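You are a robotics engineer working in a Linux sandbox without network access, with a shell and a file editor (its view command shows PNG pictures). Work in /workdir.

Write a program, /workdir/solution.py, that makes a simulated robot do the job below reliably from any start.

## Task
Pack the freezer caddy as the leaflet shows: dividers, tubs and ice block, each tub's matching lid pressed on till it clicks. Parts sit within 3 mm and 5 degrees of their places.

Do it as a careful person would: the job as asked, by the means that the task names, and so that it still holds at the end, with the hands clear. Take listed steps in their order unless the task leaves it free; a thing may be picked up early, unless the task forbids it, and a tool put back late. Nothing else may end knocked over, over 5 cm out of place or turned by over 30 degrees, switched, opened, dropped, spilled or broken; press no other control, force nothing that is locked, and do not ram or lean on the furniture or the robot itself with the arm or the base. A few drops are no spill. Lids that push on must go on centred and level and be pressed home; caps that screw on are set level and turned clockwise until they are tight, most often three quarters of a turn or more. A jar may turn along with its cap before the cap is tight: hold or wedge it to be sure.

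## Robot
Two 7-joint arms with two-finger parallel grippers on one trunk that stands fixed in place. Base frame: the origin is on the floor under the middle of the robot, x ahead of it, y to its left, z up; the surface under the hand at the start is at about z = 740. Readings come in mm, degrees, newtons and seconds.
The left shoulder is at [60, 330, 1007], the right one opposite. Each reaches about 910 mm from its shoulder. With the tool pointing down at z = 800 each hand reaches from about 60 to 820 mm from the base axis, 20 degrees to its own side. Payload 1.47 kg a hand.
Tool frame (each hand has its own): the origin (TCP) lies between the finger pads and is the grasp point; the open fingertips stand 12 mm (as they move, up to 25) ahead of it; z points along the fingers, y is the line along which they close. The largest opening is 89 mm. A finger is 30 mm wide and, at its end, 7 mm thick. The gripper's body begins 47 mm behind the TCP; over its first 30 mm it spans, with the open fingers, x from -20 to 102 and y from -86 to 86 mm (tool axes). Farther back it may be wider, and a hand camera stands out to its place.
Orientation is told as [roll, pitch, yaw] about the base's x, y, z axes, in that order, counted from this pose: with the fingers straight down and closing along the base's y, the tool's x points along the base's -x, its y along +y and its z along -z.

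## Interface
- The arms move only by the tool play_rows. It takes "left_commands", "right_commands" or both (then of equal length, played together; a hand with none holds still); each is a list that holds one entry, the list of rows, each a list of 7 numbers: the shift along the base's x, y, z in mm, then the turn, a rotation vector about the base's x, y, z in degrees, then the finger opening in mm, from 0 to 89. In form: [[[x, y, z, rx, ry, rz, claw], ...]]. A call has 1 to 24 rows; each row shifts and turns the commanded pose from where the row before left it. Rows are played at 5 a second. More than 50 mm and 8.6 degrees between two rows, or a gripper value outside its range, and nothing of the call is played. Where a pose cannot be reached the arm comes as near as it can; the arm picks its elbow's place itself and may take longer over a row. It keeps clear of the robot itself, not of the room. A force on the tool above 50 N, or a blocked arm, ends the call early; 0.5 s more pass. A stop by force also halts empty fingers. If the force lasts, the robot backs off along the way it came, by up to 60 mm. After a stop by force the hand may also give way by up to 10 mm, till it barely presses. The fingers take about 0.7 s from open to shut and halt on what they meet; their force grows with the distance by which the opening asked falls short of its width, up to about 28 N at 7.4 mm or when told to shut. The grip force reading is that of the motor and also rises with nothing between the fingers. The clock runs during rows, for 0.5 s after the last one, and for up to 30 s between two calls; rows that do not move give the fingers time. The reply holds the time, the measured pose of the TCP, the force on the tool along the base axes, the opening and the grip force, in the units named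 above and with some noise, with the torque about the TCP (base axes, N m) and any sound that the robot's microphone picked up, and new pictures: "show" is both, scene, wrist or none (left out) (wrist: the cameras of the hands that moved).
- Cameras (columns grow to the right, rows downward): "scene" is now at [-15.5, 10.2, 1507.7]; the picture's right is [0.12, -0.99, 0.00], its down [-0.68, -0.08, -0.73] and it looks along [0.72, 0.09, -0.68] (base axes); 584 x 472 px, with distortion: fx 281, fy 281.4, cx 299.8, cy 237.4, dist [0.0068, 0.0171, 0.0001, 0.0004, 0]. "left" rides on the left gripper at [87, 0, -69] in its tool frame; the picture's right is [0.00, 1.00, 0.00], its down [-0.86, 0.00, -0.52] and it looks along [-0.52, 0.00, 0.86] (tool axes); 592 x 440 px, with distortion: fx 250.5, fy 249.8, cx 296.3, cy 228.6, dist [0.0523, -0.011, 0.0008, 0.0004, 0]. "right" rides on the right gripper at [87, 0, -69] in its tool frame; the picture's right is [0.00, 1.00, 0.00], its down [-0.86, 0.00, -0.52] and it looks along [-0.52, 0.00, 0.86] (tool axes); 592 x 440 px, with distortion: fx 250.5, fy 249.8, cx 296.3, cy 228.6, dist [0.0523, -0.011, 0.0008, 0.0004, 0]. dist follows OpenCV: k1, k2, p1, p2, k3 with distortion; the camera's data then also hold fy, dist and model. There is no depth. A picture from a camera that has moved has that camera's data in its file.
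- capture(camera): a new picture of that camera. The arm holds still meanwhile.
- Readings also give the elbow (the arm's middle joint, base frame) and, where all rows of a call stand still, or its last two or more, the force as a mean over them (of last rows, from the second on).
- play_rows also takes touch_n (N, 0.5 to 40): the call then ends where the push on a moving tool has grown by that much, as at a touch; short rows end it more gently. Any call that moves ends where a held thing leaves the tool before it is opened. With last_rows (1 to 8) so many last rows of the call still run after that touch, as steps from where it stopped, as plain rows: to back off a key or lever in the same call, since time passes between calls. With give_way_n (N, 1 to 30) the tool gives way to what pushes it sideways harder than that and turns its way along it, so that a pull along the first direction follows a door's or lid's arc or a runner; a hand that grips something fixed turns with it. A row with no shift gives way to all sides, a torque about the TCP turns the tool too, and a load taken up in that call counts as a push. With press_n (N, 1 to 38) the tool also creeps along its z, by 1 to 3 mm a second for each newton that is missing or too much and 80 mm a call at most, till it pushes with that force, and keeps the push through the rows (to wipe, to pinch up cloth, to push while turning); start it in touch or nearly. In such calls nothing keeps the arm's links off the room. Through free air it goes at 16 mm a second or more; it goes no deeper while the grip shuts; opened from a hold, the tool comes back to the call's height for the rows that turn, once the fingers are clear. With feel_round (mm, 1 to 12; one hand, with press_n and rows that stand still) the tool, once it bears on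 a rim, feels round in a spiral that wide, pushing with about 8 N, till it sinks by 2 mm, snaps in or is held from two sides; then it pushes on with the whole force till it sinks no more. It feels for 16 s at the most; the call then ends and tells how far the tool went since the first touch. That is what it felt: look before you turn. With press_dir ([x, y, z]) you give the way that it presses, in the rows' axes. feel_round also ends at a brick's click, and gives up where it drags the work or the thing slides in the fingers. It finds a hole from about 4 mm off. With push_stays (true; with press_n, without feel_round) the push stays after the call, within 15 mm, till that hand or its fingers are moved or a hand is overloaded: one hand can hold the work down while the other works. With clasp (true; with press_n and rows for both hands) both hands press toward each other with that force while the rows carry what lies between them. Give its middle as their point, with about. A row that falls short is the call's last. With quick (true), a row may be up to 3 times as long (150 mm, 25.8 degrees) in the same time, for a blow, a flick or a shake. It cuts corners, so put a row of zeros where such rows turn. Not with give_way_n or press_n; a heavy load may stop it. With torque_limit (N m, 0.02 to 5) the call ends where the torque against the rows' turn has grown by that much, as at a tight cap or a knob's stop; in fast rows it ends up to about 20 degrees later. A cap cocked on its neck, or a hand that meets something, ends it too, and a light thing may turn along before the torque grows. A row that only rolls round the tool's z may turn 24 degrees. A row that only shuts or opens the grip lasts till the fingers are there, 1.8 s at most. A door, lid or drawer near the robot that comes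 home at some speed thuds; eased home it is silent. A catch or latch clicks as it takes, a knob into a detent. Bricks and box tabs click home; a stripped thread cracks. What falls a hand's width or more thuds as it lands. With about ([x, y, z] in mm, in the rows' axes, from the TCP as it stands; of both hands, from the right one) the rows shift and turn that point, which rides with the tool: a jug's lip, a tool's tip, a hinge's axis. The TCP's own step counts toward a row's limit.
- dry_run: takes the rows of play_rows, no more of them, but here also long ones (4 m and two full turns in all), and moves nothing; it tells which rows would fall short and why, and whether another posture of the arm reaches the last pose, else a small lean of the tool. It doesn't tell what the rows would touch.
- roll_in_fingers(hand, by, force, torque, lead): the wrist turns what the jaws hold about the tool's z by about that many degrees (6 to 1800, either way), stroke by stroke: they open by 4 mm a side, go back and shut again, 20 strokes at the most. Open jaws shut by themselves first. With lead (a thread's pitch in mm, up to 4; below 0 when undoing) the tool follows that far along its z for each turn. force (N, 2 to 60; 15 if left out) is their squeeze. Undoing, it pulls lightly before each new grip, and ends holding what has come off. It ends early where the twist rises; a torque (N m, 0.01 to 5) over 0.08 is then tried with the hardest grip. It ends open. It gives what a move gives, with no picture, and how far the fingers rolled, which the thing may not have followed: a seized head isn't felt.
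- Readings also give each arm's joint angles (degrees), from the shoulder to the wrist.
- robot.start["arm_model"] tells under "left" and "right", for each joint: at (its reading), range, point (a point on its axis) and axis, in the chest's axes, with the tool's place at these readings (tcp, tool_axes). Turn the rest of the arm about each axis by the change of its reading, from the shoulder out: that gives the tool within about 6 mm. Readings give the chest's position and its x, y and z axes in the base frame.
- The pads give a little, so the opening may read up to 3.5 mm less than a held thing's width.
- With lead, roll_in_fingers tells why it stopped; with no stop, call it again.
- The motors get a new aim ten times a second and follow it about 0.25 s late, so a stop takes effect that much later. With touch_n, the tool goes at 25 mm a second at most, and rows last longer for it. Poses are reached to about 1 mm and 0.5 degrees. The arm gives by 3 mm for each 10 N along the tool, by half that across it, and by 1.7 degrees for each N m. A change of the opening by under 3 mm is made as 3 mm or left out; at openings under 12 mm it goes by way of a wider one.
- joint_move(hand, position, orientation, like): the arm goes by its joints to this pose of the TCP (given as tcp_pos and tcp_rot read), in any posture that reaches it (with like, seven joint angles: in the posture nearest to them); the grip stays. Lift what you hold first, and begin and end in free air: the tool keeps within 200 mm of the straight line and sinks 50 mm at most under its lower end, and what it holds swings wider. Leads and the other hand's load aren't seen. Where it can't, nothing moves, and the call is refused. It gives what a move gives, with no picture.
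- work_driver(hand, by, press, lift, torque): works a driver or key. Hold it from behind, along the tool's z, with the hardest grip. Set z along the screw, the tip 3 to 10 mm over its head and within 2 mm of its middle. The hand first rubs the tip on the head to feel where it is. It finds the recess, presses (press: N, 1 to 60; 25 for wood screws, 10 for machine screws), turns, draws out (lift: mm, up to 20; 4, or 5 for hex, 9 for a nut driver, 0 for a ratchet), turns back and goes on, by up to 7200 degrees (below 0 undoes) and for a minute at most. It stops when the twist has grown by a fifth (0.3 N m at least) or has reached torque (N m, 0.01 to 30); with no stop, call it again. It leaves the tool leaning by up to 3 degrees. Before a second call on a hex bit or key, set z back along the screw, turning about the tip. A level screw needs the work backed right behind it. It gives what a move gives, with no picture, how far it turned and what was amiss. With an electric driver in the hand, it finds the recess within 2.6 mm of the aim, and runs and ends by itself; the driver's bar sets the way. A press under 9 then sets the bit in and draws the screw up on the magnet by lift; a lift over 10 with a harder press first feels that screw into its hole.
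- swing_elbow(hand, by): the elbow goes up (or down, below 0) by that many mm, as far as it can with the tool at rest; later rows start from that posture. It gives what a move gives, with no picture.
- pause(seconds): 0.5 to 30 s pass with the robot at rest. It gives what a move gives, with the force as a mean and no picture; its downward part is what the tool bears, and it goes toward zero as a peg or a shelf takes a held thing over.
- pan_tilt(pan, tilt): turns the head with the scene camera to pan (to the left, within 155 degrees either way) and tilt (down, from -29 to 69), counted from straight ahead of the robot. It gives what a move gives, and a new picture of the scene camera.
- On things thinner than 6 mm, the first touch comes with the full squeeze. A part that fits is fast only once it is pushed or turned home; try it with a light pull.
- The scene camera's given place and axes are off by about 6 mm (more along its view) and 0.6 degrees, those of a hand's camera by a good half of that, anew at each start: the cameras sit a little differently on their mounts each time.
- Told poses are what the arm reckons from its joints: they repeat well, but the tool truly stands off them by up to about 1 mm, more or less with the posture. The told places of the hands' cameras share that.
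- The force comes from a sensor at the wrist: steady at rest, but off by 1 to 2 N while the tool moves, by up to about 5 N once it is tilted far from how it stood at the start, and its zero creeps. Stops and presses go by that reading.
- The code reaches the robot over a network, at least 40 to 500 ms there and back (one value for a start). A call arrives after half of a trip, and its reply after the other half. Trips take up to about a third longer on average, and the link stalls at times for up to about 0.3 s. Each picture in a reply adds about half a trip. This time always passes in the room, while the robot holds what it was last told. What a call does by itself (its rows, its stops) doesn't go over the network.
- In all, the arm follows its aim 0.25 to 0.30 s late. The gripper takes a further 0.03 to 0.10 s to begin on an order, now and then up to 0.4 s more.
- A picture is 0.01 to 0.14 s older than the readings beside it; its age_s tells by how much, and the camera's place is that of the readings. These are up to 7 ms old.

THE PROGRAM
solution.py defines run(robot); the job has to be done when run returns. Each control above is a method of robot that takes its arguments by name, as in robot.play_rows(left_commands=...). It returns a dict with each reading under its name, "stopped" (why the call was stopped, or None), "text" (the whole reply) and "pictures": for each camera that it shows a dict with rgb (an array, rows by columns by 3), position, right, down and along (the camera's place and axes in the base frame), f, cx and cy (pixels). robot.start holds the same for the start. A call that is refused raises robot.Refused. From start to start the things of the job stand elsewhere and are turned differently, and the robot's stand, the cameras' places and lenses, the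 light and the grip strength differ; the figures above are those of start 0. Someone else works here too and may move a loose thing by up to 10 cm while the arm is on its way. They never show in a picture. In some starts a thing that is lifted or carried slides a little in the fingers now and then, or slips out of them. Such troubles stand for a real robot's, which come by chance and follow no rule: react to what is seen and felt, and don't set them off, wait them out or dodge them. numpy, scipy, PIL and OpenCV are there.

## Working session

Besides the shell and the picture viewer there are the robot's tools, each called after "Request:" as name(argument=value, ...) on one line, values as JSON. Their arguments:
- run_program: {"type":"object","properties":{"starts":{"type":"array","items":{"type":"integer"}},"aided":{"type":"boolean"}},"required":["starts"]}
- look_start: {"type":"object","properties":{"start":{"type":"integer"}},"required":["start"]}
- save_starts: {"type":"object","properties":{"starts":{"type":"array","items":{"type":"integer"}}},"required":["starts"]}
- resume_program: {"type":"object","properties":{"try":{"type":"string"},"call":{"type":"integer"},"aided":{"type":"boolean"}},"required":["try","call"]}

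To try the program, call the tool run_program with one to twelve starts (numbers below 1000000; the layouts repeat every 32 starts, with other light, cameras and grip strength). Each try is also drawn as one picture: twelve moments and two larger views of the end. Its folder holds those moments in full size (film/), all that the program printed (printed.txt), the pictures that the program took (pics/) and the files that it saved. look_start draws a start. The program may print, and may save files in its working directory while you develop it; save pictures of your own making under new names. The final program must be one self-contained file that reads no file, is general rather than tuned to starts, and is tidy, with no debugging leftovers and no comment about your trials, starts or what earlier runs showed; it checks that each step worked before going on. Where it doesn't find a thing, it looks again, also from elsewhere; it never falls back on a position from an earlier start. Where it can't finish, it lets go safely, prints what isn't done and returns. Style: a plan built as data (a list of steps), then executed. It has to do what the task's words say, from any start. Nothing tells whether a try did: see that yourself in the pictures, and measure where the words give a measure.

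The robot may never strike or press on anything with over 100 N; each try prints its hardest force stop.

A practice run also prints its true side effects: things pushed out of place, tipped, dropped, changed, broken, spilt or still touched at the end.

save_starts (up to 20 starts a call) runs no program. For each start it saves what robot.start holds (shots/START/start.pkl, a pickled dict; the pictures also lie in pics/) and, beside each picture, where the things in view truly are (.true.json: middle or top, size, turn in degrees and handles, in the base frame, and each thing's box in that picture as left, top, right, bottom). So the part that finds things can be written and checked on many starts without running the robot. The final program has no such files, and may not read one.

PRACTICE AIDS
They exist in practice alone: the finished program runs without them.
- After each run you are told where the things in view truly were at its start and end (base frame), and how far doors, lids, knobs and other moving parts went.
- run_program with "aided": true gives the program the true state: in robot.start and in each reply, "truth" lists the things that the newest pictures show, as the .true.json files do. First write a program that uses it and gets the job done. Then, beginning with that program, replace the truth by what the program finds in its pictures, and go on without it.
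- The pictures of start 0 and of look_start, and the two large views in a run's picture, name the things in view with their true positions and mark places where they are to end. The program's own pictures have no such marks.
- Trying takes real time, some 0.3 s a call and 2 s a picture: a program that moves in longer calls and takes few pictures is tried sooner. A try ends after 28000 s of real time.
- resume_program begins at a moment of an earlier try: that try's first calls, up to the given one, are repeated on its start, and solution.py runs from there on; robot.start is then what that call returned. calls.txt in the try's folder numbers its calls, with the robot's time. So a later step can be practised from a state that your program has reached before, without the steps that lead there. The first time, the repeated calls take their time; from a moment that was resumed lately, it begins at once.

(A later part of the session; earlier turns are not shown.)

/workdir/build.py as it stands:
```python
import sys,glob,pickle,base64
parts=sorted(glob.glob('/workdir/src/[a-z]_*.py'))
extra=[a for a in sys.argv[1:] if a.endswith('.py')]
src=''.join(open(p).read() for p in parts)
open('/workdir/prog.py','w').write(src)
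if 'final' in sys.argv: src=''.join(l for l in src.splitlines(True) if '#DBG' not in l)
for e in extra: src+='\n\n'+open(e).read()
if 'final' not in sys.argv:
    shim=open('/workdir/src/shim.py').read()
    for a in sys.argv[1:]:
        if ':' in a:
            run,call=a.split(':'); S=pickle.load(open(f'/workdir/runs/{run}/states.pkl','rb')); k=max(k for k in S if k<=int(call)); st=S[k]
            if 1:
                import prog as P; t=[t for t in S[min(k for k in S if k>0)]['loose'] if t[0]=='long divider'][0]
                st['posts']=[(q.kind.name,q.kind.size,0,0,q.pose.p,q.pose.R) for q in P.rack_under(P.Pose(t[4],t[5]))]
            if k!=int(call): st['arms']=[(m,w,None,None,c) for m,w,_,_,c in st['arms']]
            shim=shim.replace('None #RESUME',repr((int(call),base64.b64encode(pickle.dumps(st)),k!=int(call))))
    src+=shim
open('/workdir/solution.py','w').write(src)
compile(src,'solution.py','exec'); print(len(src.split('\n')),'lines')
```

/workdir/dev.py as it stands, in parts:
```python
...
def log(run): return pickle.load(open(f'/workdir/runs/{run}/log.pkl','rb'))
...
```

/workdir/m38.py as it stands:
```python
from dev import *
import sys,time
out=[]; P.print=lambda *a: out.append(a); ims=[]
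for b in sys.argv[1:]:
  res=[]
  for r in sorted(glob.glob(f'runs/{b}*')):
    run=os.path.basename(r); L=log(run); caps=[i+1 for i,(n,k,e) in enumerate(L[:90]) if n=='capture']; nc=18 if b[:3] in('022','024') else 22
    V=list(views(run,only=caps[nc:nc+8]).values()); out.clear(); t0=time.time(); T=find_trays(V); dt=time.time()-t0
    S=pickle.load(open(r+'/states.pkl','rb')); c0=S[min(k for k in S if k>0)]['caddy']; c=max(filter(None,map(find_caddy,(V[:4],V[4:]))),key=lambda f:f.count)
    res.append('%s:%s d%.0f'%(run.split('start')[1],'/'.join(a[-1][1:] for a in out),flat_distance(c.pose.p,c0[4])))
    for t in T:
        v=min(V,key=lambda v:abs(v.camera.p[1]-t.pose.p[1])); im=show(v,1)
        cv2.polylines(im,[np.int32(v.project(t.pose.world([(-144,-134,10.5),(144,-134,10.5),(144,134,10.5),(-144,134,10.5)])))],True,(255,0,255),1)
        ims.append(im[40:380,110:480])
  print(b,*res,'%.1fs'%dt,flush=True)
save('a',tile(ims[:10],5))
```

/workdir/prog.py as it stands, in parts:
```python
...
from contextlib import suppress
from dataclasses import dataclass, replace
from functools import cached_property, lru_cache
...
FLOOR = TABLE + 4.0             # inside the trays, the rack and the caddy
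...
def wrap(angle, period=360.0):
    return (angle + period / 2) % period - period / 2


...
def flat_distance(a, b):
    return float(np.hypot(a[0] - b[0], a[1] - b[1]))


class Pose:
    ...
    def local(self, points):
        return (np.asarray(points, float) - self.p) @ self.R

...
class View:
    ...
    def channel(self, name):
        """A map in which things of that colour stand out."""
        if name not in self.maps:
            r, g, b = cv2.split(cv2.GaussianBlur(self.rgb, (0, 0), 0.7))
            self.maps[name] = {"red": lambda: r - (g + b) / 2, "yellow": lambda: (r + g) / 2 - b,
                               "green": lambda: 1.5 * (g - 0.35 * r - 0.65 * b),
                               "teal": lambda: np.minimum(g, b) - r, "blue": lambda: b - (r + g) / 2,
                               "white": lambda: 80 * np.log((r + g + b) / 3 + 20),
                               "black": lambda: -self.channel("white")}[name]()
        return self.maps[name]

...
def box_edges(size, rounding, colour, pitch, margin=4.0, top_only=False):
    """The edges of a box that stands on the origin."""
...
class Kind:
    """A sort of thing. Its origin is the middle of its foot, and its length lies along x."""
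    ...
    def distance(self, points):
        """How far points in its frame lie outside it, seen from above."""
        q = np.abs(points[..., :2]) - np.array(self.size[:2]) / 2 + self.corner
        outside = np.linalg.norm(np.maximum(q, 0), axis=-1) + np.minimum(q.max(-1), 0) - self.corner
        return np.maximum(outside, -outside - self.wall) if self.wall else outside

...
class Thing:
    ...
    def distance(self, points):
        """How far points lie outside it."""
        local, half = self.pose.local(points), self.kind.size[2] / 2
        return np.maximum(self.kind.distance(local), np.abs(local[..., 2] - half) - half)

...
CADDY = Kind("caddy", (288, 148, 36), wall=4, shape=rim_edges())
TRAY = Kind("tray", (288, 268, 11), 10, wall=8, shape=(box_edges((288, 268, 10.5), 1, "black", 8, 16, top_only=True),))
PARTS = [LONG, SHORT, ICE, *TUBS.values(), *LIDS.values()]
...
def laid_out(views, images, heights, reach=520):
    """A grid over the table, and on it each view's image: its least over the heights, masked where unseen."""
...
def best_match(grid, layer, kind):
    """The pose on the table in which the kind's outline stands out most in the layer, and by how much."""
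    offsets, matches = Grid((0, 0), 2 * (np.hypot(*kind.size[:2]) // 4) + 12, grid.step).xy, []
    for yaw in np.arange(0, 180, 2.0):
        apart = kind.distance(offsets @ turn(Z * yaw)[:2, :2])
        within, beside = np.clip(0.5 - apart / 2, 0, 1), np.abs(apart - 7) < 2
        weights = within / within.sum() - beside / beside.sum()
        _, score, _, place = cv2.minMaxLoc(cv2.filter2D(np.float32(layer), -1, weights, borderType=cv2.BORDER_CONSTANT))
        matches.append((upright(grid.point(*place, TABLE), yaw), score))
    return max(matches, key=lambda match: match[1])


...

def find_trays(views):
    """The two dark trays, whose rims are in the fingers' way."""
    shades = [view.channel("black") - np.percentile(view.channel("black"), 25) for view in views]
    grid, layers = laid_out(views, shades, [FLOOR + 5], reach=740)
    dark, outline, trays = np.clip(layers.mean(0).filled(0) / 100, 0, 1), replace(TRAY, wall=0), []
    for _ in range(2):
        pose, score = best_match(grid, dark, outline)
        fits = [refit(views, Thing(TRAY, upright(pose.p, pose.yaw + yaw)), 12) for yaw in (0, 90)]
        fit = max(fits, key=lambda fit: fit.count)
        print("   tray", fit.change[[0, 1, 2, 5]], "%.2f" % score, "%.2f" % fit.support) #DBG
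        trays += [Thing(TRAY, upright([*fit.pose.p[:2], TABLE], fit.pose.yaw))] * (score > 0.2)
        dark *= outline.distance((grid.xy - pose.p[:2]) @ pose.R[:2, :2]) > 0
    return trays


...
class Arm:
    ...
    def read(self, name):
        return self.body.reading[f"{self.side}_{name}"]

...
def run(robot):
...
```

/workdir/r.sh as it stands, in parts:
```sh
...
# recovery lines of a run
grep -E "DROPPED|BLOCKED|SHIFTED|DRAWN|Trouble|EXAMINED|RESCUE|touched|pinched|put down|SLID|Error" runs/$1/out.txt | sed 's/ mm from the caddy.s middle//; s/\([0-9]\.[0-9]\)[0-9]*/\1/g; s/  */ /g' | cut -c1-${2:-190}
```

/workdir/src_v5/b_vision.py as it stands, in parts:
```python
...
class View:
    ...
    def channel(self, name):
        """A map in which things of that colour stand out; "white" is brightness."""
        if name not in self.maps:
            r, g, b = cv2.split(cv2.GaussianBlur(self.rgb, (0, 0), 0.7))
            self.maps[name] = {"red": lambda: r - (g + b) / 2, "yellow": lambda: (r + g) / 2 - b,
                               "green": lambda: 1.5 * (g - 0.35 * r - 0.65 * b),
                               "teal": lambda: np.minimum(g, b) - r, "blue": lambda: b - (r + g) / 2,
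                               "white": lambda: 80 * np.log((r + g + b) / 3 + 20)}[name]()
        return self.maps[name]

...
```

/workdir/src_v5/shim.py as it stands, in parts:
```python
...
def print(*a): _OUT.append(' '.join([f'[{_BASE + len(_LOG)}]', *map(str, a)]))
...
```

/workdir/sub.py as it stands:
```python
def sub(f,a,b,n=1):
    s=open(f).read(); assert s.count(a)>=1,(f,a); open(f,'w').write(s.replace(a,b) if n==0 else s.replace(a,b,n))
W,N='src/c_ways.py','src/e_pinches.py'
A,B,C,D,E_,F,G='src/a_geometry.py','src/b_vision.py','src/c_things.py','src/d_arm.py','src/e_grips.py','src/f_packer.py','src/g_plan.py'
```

View /workdir/view/a.png

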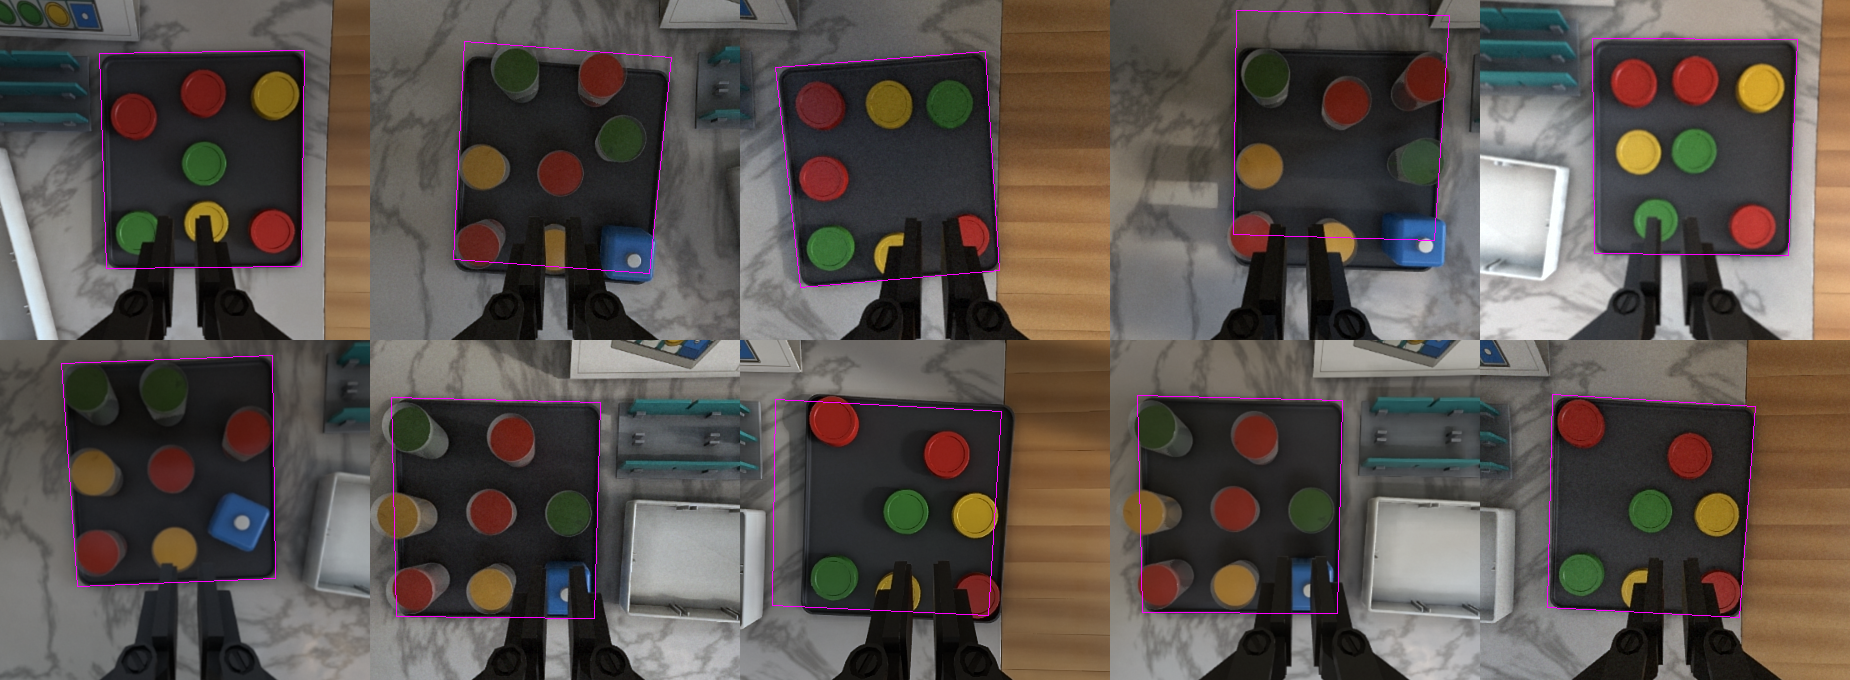

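```bash
cd /workdir && python3 - <<'EOF'
from sub import *
sub(C,"within, beside = np.clip(0.5 - apart / 2, 0, 1), np.abs(apart - 7) < 2","within, beside = np.clip(0.5 - apart / 2, 0, 1) * (apart > -8), np.abs(apart - 7) < 2")
sub(C,'TRAY = Kind("tray", (288, 268, 11), 10, wall=8, shape=(box_edges((288, 268, 10.5), 1, "black", 8, 16, top_only=True),))',
'TRAY = Kind("tray", (288, 268, 11), 10, wall=8)')
s=open(C).read()
a=s.index("def find_trays(")
s=s[:a]+'''def find_trays(views):
    """The two dark trays, whose rims are in the fingers' way."""
    shades = [np.percentile(view.channel("white"), 75) - view.channel("white") for view in views]
    grid, layers = laid_out(views, shades, [FLOOR + 5], reach=740)
    dark, outline = np.clip(np.ma.median(layers, 0).filled(0), 0, 120), Kind("outline", (284, 264), 10)
    trays = []
    for _ in range(2):
        pose, contrast = best_match(grid, dark, outline)
        print("   tray", pose.p, pose.yaw, "%.0f" % contrast) #DBG
        trays += [Thing(TRAY, pose)] * (contrast > 20)
        dark *= outline.distance((grid.xy - pose.p[:2]) @ pose.R[:2, :2]) > 10
    return trays
'''
open(C,'w').write(s)
sub(A,"from dataclasses import dataclass, replace","from dataclasses import dataclass")
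sub(B,'''"white": lambda: 80 * np.log((r + g + b) / 3 + 20),
                               "black": lambda: -self.channel("white")}[name]()''','''"white": lambda: 80 * np.log((r + g + b) / 3 + 20)}[name]()''')
sub(B,'''stand out."""''','''stand out; "white" is brightness."""''')
EOF
python3 build.py; python3 - <<'EOF'
s=open('/workdir/m38.py').read()
s=s.replace("""'%s:%s d%.0f'%(run.split('start')[1],'/'.join(a[-1][1:] for a in out),flat_distance(c.pose.p,c0[4]))""",
"""'%s:%s%s'%(run.split('start')[1],'/'.join('%s(%.0f,%.0f)'%(a[-1],wrap(t.pose.yaw,180),min(-Kind('o',(288,268),10).distance(t.pose.local(l[4])) for l in S[min(k for k in S if k>0)]['loose'] if flat_distance(l[4],t.pose.p)<190 and 'div' not in l[0])) for a,t in zip(out,T)),' D'*int(flat_distance(c.pose.p,c0[4])>1))""")
open('/workdir/m38.py','w').write(s)
EOF
(python3 m38.py 022 025 > /tmp/a.txt & python3 m38.py 028 029 > /tmp/b.txt; wait); python3 m38.py 029_start59 026_start110 028_start45 029_start57 025_start121 | tr '\n' ' '; cat /tmp/a.txt /tmp/b.txt
```

```text
1916 lines
029_start59 59:57(0,38)/45(-4,28) 4.5s 026_start110 110:55(4,33)/44(-2,29) 5.5s 028_start45 45:55(0,41)/42(2,40) 4.6s 029_start57 57:52(0,27)/48(-4,29) 5.7s 025_start121 121:49(0,26)/47(-4,31) 5.9s 022 32:55(-2,30)/42(-2,29) 33:51(-2,40)/47(0,33) 34:60(2,40)/50(0,32) 35:57(0,40)/51(0,42) 36:53(8,33)/43(0,32) 37:51(0,32)/45(0,30) 38:63(0,39)/47(0,33) 39:57(-6,40)/42(2,31) 40:54(-4,38)/43(0,26) 41:56(-4,34)/49(2,31) 42:53(4,37)/49(0,32) 43:55(2,39)/43(0,41) 5.6s
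025 112:54(0,41)/53(-2,33) 113:53(10,39)/44(0,34) 114:58(0,41)/49(2,28) 115:59(0,34)/54(-2,26) 116:52(6,33)/45(4,28) 117:56(2,37)/43(0,26) 118:57(-6,42)/41(4,27) 119:57(-2,41)/46(4,27) 120:54(-4,32)/51(0,38) 121:49(0,26)/47(-4,31) 122:56(0,42)/48(-2,27) 123:58(0,39)/43(-4,28) 4.8s
028 44:62(0,37)/48(-2,35) 45:55(0,41)/42(2,40) 46:56(4,33)/47(-2,29) 47:52(-6,42)/47(0,33) 48:55(0,43)/53(-2,33) 49:52(10,38)/43(0,35) 50:54(0,41)/49(2,29) 51:60(-2,32)/51(-2,27) 52:53(6,33)/44(4,29) 53:51(2,37)/39(0,26) 54:54(-6,42)/41(4,26) 55:60(-2,41)/44(4,28) 5.1s
029 56:59(-4,32)/55(0,37) 57:52(0,27)/48(-4,29) 58:60(0,42)/47(-2,28) 59:57(0,38)/45(-4,28) 60:61(0,34)/52(-4,27) 61:57(0,33)/50(0,27) 62:57(-10,43)/46(0,37) 63:53(6,30)/51(4,30) 64:57(-2,32)/42(0,26) 65:52(0,40)/50(0,32) 66:58(2,42)/44(0,32) 67:59(0,42)/50(0,41) 4.6s
```

View /workdir/view/a.png

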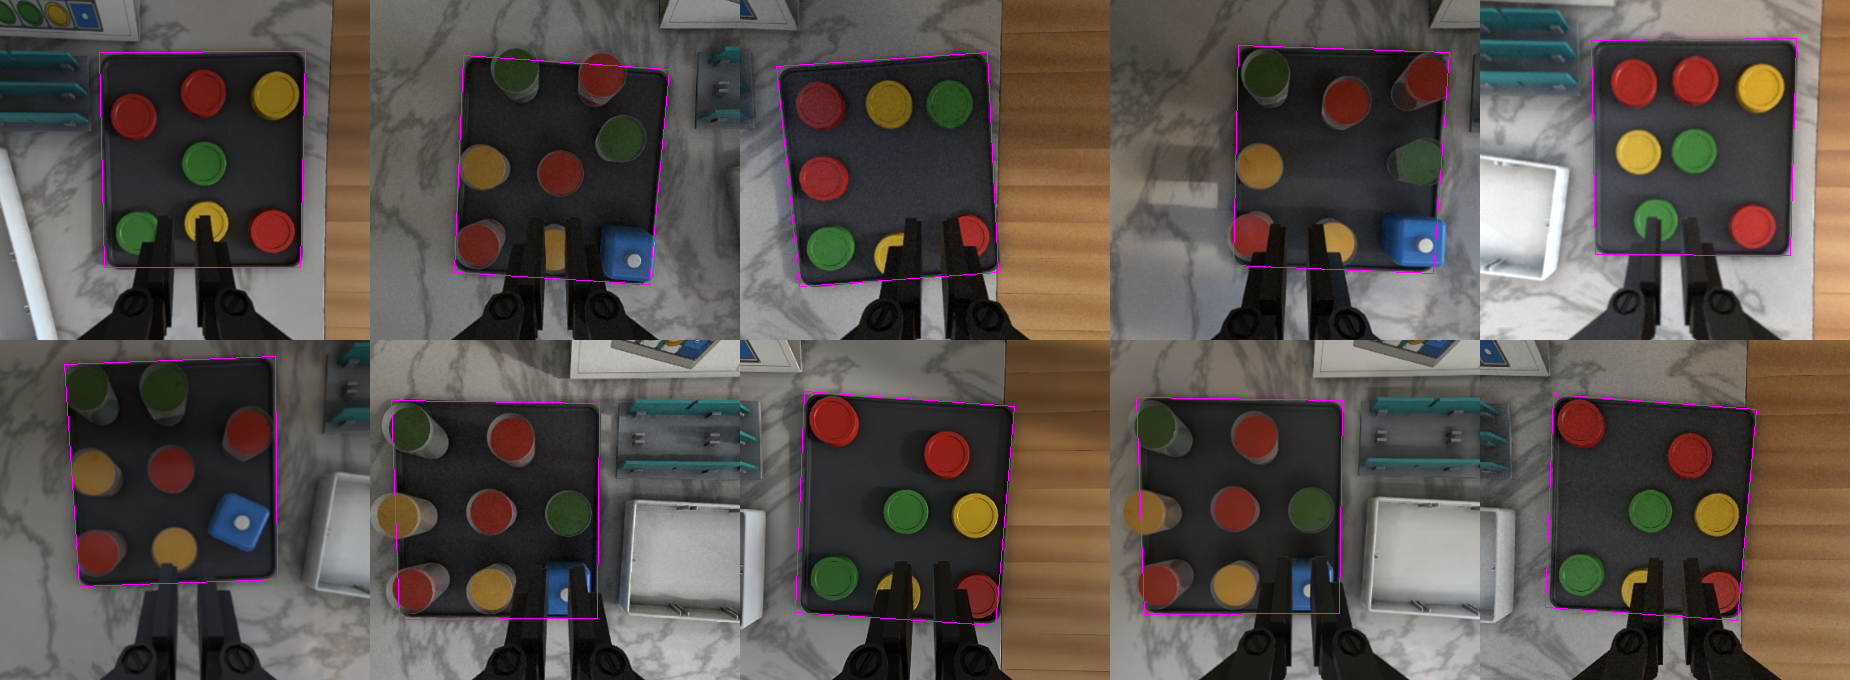

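```bash
cd /workdir && grep -h "take .* cost" runs/02[2589]_*/out.txt | awk '{print int($5)}' | sort -n | uniq -c | tr '\n' ' '; echo; grep -A7 -E "take .* cost ([4-9]|[1-9][0-9])\." runs/02[2589]_*/out.txt | grep -E "take|Trouble|gripped" | sed 's/runs.//; s/out.txt//; s/ mm from the caddy.s middle//; s/  */ /g' | cut -c1-120 | head -20; python3 build.py
```

```text
    446 0     332 1      57 2      53 3      21 4      12 5      12 6       2 7       2 8       3 9       2 10       1 11 
022_start32/:[559] take right cost 8.6 at [ 548.9 -356.01 744. ] tilt [0. 0. 0.] 180.0
022_start32/-[565] gripped 58.8 27.2 [1.7 0.5 5.8] [2.45 0.72 4.62]
022_start33/:[59] take right cost 4.9 at [791.63 -43.66 744. ] tilt [ 6.12 19.93 0. ] -89.38194091156276
022_start33/-[65] gripped 4.1 26.3 [ 0.3 -0.9 0. ] [-0.57 -0.32 0.31]
022_start34/:[59] take left cost 6.3 at [796.89 101.91 744. ] tilt [-8.04 9.93 0. ] 89.38319474701795
022_start34/-[65] gripped 4.1 26.3 [0.3 0.5 1.2] [-0.63 0.01 0.5 ]
022_start34/:[422] take right cost 4.3 at [ 551.64 -125.65 744. ] tilt [-0. 20. 0.] 135.0
022_start34/-[428] gripped 59.8 27.9 [-0.3 0.4 0.7] [-0.26 0.94 0.06]
022_start36/:[282] take right cost 6.5 at [743.22 -87.03 744. ] tilt [-0. 15. 0.] -140.00000000000003
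022_start36/-[288] gripped 59.7 28.0 [ 1. 0.4 -0.2] [ 0.02 0.02 -0.25]
022_start36/:[432] take left cost 4.2 at [ 541.12 -111.24 744. ] tilt [ 0. 30. 0.] 65.00000000000001
022_start36/-[438] gripped 58.9 28.0 [0.2 0.6 0.7] [-0.31 -0.14 -0.86]
022_start38/:[270] take right cost 5.0 at [ 682.5 -183.21 744. ] tilt [ 0. 15. 0.] -140.0
022_start38/-[276] gripped 59.5 27.8 [0.2 0.1 0.3] [0.36 0. 0.25]
022_start41/:[413] take right cost 9.5 at [ 490.79 -127.49 744. ] tilt [ 0. 10. 0.] -40.000000000000014
022_start41/-[419] gripped 58.8 27.5 [0.5 0.5 2.6] [0.67 1.1 1.63]
022_start42/:[286] take right cost 5.1 at [ 577.84 -274.7 744. ] tilt [ 0. 15. 0.] 130.0
022_start42/-[292] gripped 59.1 27.7 [ 0.1 0. -0.3] [-0.09 0.48 0.35]
022_start42/:[426] take left cost 5.3 at [496.94 -91.18 744. ] tilt [-0. 30. 0.] 49.99999999999998
022_start42/-[432] gripped 60.1 28.1 [ 1.1 -0.3 0. ] [ 0.05 -0.15 0.34]
1916 lines
```

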